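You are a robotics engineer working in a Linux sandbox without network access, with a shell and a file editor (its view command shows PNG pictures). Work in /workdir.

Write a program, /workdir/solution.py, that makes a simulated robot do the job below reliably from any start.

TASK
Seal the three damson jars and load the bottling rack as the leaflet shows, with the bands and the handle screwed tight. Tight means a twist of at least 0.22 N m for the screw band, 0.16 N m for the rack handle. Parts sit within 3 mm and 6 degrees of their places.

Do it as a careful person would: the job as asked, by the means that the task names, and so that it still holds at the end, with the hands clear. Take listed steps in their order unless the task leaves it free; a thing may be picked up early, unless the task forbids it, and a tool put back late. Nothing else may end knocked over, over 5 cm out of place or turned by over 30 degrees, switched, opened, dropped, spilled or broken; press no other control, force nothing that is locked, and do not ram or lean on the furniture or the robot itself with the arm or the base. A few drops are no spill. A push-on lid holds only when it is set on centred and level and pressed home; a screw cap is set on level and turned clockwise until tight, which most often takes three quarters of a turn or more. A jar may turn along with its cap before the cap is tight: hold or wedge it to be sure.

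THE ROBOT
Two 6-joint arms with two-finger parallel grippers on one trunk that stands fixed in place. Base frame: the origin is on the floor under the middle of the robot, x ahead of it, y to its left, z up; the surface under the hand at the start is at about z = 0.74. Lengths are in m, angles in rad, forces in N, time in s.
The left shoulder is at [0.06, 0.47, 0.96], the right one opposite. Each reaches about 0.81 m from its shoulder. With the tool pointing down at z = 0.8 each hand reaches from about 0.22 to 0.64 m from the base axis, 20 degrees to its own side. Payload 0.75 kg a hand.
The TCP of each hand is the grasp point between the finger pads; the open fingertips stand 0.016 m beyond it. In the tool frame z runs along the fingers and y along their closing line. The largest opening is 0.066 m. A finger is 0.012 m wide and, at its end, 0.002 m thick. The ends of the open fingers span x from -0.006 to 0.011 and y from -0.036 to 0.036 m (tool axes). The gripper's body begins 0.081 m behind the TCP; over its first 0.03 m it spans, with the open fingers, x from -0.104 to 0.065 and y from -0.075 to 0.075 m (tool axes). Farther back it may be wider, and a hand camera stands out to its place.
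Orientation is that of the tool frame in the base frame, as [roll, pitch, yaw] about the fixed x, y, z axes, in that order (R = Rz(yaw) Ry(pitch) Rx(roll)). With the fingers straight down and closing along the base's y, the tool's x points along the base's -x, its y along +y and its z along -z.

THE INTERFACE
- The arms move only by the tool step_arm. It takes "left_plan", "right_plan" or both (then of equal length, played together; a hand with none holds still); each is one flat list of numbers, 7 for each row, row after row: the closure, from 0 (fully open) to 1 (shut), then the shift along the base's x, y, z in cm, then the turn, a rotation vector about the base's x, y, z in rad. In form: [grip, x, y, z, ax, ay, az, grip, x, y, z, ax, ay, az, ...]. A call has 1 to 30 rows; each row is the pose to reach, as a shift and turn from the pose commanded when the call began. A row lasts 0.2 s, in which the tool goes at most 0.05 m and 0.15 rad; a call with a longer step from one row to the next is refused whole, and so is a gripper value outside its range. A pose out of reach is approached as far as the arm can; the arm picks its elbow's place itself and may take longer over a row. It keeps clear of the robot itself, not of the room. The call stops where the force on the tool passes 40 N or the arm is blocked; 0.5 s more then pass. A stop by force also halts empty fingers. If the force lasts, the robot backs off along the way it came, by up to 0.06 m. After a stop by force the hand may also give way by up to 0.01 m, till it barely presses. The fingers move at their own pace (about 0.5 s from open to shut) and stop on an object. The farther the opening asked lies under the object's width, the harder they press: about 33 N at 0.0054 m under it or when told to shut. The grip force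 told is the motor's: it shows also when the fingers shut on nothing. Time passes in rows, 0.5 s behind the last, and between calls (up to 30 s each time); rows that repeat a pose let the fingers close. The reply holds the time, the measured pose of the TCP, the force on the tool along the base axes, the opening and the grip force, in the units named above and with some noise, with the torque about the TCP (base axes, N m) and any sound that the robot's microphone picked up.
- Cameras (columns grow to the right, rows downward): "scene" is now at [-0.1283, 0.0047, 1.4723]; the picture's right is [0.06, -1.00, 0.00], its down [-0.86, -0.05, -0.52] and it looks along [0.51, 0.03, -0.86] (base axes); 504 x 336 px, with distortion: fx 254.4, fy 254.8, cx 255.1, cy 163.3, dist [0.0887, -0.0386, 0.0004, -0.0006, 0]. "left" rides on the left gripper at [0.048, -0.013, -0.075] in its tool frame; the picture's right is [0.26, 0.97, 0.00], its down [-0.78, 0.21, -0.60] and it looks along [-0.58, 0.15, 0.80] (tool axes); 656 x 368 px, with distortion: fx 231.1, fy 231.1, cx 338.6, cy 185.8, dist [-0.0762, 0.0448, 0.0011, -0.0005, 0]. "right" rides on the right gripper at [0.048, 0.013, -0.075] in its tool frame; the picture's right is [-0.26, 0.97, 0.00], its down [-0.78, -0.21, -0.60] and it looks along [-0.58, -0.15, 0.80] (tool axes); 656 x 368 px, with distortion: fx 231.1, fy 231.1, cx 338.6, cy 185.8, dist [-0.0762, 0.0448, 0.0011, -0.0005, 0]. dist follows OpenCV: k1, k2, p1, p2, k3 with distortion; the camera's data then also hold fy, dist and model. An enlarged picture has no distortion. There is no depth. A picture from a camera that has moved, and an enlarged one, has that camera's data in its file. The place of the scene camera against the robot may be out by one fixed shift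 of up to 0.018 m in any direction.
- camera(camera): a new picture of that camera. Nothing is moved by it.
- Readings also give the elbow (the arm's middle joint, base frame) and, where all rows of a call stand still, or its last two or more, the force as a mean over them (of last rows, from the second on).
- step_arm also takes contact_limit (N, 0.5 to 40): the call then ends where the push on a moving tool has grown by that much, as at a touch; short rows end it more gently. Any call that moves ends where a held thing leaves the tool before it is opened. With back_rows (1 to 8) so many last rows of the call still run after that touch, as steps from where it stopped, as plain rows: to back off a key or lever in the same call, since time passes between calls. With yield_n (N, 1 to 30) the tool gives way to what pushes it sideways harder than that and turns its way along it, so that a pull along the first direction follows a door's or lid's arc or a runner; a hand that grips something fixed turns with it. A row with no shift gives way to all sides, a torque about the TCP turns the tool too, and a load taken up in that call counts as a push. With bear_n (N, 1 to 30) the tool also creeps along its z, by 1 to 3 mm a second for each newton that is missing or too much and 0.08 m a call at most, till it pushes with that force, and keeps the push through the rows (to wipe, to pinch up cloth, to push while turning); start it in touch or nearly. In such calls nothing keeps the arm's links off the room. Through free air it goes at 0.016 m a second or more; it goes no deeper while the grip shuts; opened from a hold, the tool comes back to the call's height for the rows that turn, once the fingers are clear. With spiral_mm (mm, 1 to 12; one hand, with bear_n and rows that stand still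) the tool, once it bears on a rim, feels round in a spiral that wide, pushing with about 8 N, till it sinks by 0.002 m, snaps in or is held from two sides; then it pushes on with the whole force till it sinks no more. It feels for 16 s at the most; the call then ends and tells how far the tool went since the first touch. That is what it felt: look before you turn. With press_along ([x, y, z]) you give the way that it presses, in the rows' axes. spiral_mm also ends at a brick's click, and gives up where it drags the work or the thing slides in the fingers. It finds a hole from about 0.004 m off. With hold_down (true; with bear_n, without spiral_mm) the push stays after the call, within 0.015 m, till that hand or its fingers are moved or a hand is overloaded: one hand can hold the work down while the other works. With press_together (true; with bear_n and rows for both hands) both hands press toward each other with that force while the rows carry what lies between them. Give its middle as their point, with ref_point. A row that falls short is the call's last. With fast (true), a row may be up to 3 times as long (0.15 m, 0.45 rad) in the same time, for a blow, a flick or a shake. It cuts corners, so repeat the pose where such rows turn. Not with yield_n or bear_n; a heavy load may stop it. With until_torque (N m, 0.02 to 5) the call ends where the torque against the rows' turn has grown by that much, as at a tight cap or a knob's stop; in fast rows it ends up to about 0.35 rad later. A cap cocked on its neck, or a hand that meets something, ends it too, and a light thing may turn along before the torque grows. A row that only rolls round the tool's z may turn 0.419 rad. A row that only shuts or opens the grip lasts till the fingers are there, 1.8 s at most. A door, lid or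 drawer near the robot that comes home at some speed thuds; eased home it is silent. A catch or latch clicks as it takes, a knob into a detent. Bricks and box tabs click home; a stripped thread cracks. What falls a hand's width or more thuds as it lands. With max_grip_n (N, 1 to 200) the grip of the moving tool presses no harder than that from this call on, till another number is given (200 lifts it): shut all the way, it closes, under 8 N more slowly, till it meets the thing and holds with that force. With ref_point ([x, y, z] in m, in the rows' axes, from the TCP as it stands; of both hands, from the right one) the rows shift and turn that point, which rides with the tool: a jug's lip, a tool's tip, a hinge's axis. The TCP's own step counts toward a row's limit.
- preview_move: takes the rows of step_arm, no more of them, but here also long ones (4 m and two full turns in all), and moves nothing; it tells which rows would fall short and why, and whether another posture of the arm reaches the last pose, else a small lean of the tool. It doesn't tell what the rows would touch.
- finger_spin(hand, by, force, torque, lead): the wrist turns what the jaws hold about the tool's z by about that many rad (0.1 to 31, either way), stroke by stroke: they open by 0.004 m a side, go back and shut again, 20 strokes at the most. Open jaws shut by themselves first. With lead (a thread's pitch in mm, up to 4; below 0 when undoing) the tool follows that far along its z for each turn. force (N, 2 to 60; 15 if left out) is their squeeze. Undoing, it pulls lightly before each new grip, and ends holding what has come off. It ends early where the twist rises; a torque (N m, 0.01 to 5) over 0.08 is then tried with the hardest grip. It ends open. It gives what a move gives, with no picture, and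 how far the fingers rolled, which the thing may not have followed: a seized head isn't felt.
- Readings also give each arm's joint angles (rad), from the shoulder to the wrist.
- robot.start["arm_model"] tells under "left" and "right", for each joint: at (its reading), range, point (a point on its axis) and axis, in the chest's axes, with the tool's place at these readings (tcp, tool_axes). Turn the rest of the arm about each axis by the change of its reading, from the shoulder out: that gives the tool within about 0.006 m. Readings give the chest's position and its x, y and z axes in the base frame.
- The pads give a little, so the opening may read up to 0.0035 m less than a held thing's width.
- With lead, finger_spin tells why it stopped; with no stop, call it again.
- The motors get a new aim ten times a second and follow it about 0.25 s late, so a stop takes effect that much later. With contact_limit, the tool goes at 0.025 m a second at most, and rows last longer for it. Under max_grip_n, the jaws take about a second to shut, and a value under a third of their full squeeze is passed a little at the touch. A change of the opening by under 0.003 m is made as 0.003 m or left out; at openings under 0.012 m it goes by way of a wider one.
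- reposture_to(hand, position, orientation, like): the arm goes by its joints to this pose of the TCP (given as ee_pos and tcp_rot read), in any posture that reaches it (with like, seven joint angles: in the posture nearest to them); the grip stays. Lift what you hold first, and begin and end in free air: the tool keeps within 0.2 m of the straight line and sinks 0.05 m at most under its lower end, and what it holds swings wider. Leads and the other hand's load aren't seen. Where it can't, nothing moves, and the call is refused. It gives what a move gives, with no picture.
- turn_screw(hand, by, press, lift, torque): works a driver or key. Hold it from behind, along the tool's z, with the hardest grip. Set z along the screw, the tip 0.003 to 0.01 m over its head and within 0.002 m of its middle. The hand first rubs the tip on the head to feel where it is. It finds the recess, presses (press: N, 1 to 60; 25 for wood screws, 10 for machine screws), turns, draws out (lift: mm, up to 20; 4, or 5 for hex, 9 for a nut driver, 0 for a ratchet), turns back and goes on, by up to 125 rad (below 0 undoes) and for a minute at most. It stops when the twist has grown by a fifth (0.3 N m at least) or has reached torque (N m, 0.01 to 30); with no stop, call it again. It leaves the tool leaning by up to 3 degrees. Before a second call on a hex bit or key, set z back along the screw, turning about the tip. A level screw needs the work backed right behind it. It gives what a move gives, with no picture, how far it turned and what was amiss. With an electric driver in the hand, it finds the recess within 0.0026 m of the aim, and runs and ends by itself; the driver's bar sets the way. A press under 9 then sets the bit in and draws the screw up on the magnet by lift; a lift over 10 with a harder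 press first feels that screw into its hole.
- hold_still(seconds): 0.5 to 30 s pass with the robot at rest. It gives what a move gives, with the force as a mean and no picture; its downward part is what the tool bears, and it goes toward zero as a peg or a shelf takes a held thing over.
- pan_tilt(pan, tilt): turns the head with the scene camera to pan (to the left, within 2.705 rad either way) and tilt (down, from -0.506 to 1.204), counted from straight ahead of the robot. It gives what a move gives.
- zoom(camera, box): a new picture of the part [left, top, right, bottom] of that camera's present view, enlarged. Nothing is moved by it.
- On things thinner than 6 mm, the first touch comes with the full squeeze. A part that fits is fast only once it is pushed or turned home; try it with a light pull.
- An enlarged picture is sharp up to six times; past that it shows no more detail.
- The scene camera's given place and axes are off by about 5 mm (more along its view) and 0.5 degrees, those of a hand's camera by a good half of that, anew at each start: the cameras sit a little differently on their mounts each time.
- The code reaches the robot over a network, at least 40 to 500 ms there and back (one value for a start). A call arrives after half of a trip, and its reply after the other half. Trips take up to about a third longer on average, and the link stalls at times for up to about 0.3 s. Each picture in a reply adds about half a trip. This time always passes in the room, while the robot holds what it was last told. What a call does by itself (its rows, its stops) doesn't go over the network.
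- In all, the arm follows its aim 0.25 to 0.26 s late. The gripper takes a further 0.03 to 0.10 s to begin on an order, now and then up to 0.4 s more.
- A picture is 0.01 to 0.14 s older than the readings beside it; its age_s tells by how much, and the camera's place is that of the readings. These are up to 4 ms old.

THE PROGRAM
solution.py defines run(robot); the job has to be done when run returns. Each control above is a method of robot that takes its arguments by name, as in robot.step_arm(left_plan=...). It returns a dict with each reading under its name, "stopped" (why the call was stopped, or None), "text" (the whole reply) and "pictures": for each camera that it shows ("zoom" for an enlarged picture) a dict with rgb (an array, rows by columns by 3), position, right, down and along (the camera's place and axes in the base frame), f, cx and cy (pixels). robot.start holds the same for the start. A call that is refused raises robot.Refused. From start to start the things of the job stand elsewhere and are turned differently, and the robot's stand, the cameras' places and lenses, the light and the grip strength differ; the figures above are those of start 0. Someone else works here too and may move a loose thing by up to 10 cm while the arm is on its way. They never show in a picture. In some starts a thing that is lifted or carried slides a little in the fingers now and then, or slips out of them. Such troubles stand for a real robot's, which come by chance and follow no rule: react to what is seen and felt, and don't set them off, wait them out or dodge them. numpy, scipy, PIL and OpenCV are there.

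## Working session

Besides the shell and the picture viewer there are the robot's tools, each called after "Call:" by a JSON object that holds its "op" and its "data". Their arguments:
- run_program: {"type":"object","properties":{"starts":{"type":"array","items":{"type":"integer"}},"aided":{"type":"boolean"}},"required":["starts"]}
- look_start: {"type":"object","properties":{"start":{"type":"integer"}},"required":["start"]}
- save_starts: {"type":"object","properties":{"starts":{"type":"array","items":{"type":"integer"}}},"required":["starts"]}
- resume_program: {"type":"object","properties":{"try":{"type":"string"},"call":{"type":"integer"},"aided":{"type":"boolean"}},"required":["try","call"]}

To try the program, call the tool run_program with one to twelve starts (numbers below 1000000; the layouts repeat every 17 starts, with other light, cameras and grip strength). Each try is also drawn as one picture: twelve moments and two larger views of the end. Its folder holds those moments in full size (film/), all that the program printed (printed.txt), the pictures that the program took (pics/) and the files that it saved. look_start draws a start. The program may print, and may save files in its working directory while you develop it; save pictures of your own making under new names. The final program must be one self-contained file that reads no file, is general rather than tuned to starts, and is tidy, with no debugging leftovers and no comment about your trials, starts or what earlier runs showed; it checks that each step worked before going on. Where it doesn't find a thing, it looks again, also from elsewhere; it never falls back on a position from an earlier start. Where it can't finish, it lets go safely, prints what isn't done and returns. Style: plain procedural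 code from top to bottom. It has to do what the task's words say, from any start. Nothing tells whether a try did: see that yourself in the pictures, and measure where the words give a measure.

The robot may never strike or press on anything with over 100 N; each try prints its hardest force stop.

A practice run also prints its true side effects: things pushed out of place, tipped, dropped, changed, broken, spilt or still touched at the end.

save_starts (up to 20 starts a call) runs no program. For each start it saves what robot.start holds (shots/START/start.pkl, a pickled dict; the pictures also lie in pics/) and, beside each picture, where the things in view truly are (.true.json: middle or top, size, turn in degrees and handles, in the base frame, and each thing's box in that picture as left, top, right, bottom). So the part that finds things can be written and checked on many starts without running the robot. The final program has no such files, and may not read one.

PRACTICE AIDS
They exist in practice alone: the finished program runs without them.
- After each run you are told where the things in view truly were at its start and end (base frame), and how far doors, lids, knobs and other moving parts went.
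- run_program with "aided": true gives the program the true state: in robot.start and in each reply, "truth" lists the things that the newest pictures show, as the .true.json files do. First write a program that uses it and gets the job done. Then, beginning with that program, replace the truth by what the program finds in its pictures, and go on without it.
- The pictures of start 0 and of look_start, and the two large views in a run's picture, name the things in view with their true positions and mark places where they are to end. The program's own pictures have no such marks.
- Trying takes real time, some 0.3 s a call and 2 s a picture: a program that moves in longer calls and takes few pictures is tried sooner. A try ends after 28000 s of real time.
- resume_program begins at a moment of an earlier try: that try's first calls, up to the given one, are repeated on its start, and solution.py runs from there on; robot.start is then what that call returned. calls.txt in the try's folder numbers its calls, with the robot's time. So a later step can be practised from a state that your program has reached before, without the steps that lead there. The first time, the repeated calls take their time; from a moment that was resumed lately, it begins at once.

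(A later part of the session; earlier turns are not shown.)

```bash
cd /workdir; cmp solution.py bak/18/solution.py && cmp solution.py runs/059_start253/solution.py && echo same; grep -nE "open\(|pickle|truth|aided|DBG|import " solution.py; grep -nE "#" solution.py | grep -v -- "-------" | cut -c1-190 | head -60; cat tmp/mont.py tmp/pm.py; for s in 238; do grep -vE "s (step_arm|zoom|camera)$" runs/058_start$s/calls.txt | cut -c1-100 | head; done; for s in 246 247 248 250 252; do echo == $s; grep -vE "s (step_arm|zoom|camera)$" runs/059_start$s/calls.txt | cut -c1-100 | sed -n '4,20p' | tr '\n' ';'; done
```

```text
same
2:import itertools
4:import cv2
5:import numpy as np
6:from scipy.optimize import least_squares
7:from scipy.spatial.transform import Rotation
92:# Joint ranges that are used: the elbow stays bent and the wrist stays away from its straight, singular posture.
95:OVERRUN = np.array([0.05, 0.01, 0.02, 0.05, 0.04, 0.05])  # how far a move that is under way may pass them
147:# An arm's errors: joint zeros (6), bending under its weight (6), base shift and turn (6), camera shift and turn (6).
204:# Between the fingers, a band's wall mirrors them and loses its colour; there it is known by all of its edges instead.
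206:# A jar on its side is known by the outline of its dark fruit.
208:# Arcs that show on a jar's glass top: radius, height, from and to which angle off the viewer, darker inside (1) or out.
214:# Parts that stand out by their colour are found by their outline in this mix of the log red, green and blue.
495:# The joints are springs with friction: N m per rad, and the sag and half dead band in rad (per m of gravity lever).
500:SHOULDER_LAG = 0.075  # further behind its command than this, the shoulder has no torque left to lift the arm
501:EASY_LOAD, HARD_LOAD = 0.032, 0.035  # the shoulder's sag at which it lifts with ease, and at which it may not lift at all
503:FAR_OFF = np.array([0.025] * 3 + [0.12] * 3)  # m and rad by which a free tool never misses its goal
681:PAD = 0.0023  # the middle of the fingertips lies this far along the tool's x
684:PEDESTALS = np.array(list(SHOULDER.values())) - 0.13 * UP, 0.135  # balls that the robot keeps its hands out of
848:SIGHT = unit([-0.25, 0.0, 0.97])  # a line of sight, in the tool's axes, that passes well clear of the fingers
1049:# What a part sits on, how high over that part's foot, how deep it goes over or into it, and how far it screws down.
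1113:# What gives a part away: how high up its axis that lies (mm), its radius (mm), the least share of that disc that shows
1114:# it, and how far (mm) the part may then be from there.
1117:# The tilts (degrees) in which those may lie that do not simply stand.
1120:FALLEN = {"jar": (70, 90, 110), "lid": (90,), "band": (90, 180)}  # and those of parts that have fallen over
1121:GREEN = (-0.75, 1, -0.25)  # the colour of a lid's glass, as a mix of the log red, green and blue
1536:STEADY_BEND = 0.62  # with its elbow straighter than this (rad), an arm jumps by millimetres
1541:FETCHING_COST = 4  # grips that cost this much are with the very fingertips, and only fetch a part from far out
1542:# Where a part is held: the place on it (mm beyond its axis, beside it and up), its width there (mm), how far that is
1543:# behind the fingertips (mm), a cost, and the angles (degrees) between the tool and the part's axis.
1556:# The angles between which the hand's camera sees both a part and the seat that it goes into.
2104:# How far (m) a part may be off its seat's middle and still go in.
2106:# How far (m) it is aimed towards the shoulder, from where the way down is widest.
2108:# Where it is tried, one after the other, in units of that play.
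2110:# How far (m) from its axis a seated part shows its colour, in which mix of the log red, green and blue, and how much.
2348:# The twist (N m) to stop at, the least that will do if it is felt three times, and over how many steps a twist is taken.
2349:# The readings are noisy and hold the wrist's friction, the more so for a tool that leans; hence the wide margins.
2351:LEAN_DOUBT = {"band": 0.17, "handle": 0.0}  # N m per rad of lean
2352:RUNNING_GRIP = {"band": 200, "handle": 14}  # N
2353:SINKING = {"band": 0.02, "handle": 0.003}  # m: where the fingers sink farther in a stroke, they slip on a part that is home
2354:BEARING_DOWN = {"band": 0.0004, "handle": 0.0}  # m a step: a jar that is not kept down hangs in the thread and turns along
2355:BAND_THREAD = 15.0  # rad: more than a band is turned before it meets the lid, while its jar turns along now and then
2356:WRENCH_STEPS = {"band": (13, 0.06), "handle": (36, 0.02)}  # how many there are in a try, and of how many rad
# mont.py RUN cols width id,id,...  -> tmp/a.png
import sys,glob,cv2,numpy as np
run,cols,w=sys.argv[1],int(sys.argv[2]),int(sys.argv[3]); T=[]
for i in sys.argv[4].split(','):
    f=glob.glob(f'/workdir/runs/{run}/pics/{int(i):03d}_*.png')[0]; im=cv2.imread(f); im=cv2.resize(im,(w,w*368//656),interpolation=cv2.INTER_AREA)
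    cv2.putText(im,i,(4,16),0,0.55,(0,255,255),2); T.append(im)
T+=[0*T[0]]*(-len(T)%cols)
cv2.imwrite('/workdir/tmp/a.png',np.vstack([np.hstack(T[i:i+cols]) for i in range(0,len(T),cols)]))
# pm.py RUN from to : picture number -> call, time, for pictures not of the head's mosaics
import sys,glob,json,os
run=sys.argv[1]; C=[l.split() for l in open(f'/workdir/runs/{run}/calls.txt')]; C=[c for c in C if c[3] in('zoom','camera')]
P=sorted(glob.glob(f'/workdir/runs/{run}/pics/*.json'),key=lambda f:int(os.path.basename(f).split('_')[0]))
P=[p for p in P if int(os.path.basename(p).split('_')[0])>0]; print(len(C),len(P)); out=[]
for c,p in zip(C[::-1],P[::-1]):
    n=int(os.path.basename(p).split('_')[0]); j=json.load(open(p))
    if int(sys.argv[2])<=n<=int(sys.argv[3]) and (j['position'][2]<1.4 or 'scene' in p): out.append(f"{n}(c{c[0]},{float(c[1]):.0f}s{',HEAD' if 'scene' in p else ''})")
print(' '.join(out[::-1]))
1 0.8 s reposture_to
2 1.6 s reposture_to
3 2.8 s pan_tilt
138 284.8 s reposture_to
== 246
1261 2482.7 s reposture_to;== 247
1576 2930.2 s reposture_to;1597 2953.1 s reposture_to;1618 2976.2 s reposture_to;1639 2999.3 s reposture_to;== 248
113 252.9 s reposture_to;== 250
165 359.5 s reposture_to;374 801.6 s reposture_to;888 1812.5 s reposture_to;== 252
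302 587.1 s reposture_to;
```

```bash
cd /workdir; python3 - <<'E'
import cv2,numpy as np,glob
ims=[]
for s in (246,247,250,252):
    fs=sorted(glob.glob(f'/workdir/runs/059_start{s}/film/*.png')); row=[]
    for k in (4,6,8,11):
        im=cv2.imread(fs[k]); h,w=im.shape[:2]; c=im[int(h*.2):int(h*.66),int(w*.3):int(w*.84)]; c=cv2.resize(c,(400,228),interpolation=cv2.INTER_CUBIC); cv2.putText(c,f'{s} '+fs[k].split('_')[-1][:-4],(3,14),0,0.5,(0,0,200),1); row.append(c)
    ims.append(np.hstack(row))
cv2.imwrite('/workdir/tmp/a.png',np.vstack(ims))
E
```

```text
(no output)
```

View /workdir/tmp/a.png

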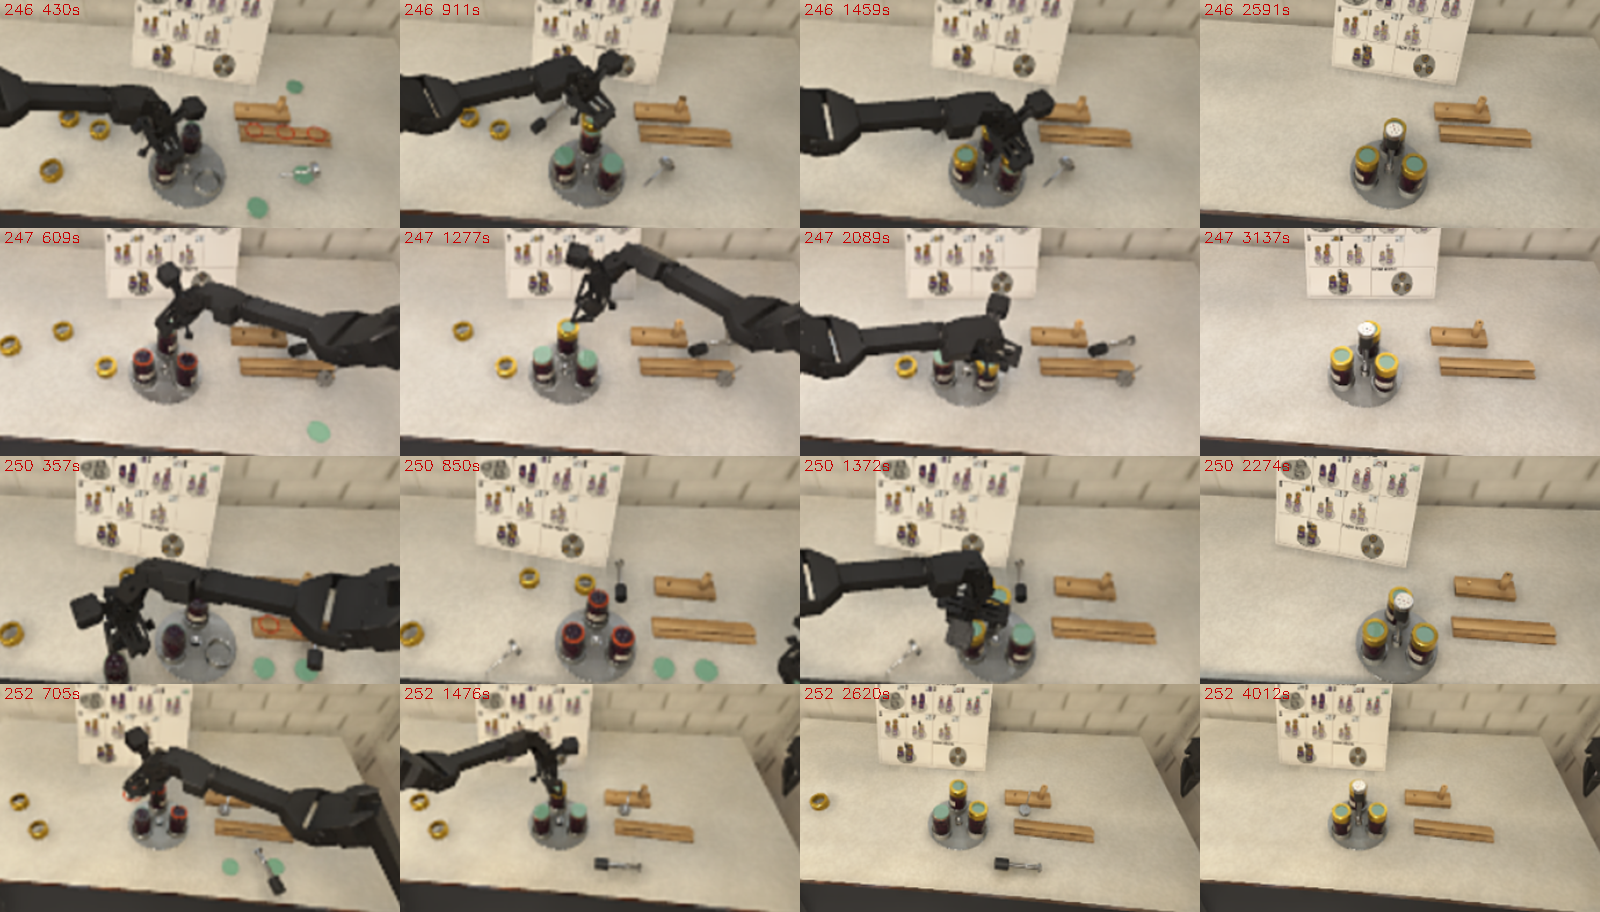

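```bash
cd /workdir; ls runs | grep -E "^00[1-3]" | head; for r in $(ls -d runs/001*); do wc -l $r/solution.py $r/calls.txt; done; for n in 043 047 049 051 053; do echo $n $(ls -d runs/${n}_* | wc -l) loaded: $(grep -l "rack is loaded" runs/${n}_*/printed.txt | wc -l); done; cat runs/05[89]_*/printed.txt | grep "Trying again" | sed 's/stopped in row.*hand): //; s/; the commanded.*//; s/the \(left\|right\) arm/arm/' | sort | uniq -c; cmp solution.py runs/058_start238/solution.py && echo same
```

```text
003_start3
043 8 loaded: 7
047 8 loaded: 7
049 8 loaded: 6
051 2 loaded: 1
053 8 loaded: 7
      4 Trying again: arm was stopped: out of reach.
      7 Trying again: arm was stopped: the held thing left the tool
      2 Trying again: the band does not get tight.
      1 Trying again: the band does not go into its place.
      1 Trying again: the band is not where it was.
      1 Trying again: the fingers do not get round the band.
      1 Trying again: the handle cannot be reached.
      1 Trying again: the handle is not where it was.
      1 Trying again: the jar cannot be reached.
      3 Trying again: the jar is not where it was.
      1 Trying again: the jaws have missed the jar.
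      1 Trying again: the ring cannot be put in as it lies in the fingers.
      3 Trying again: the thermometer is not where it was.
samels: cannot access 'runs/001*': No such file or directory
```

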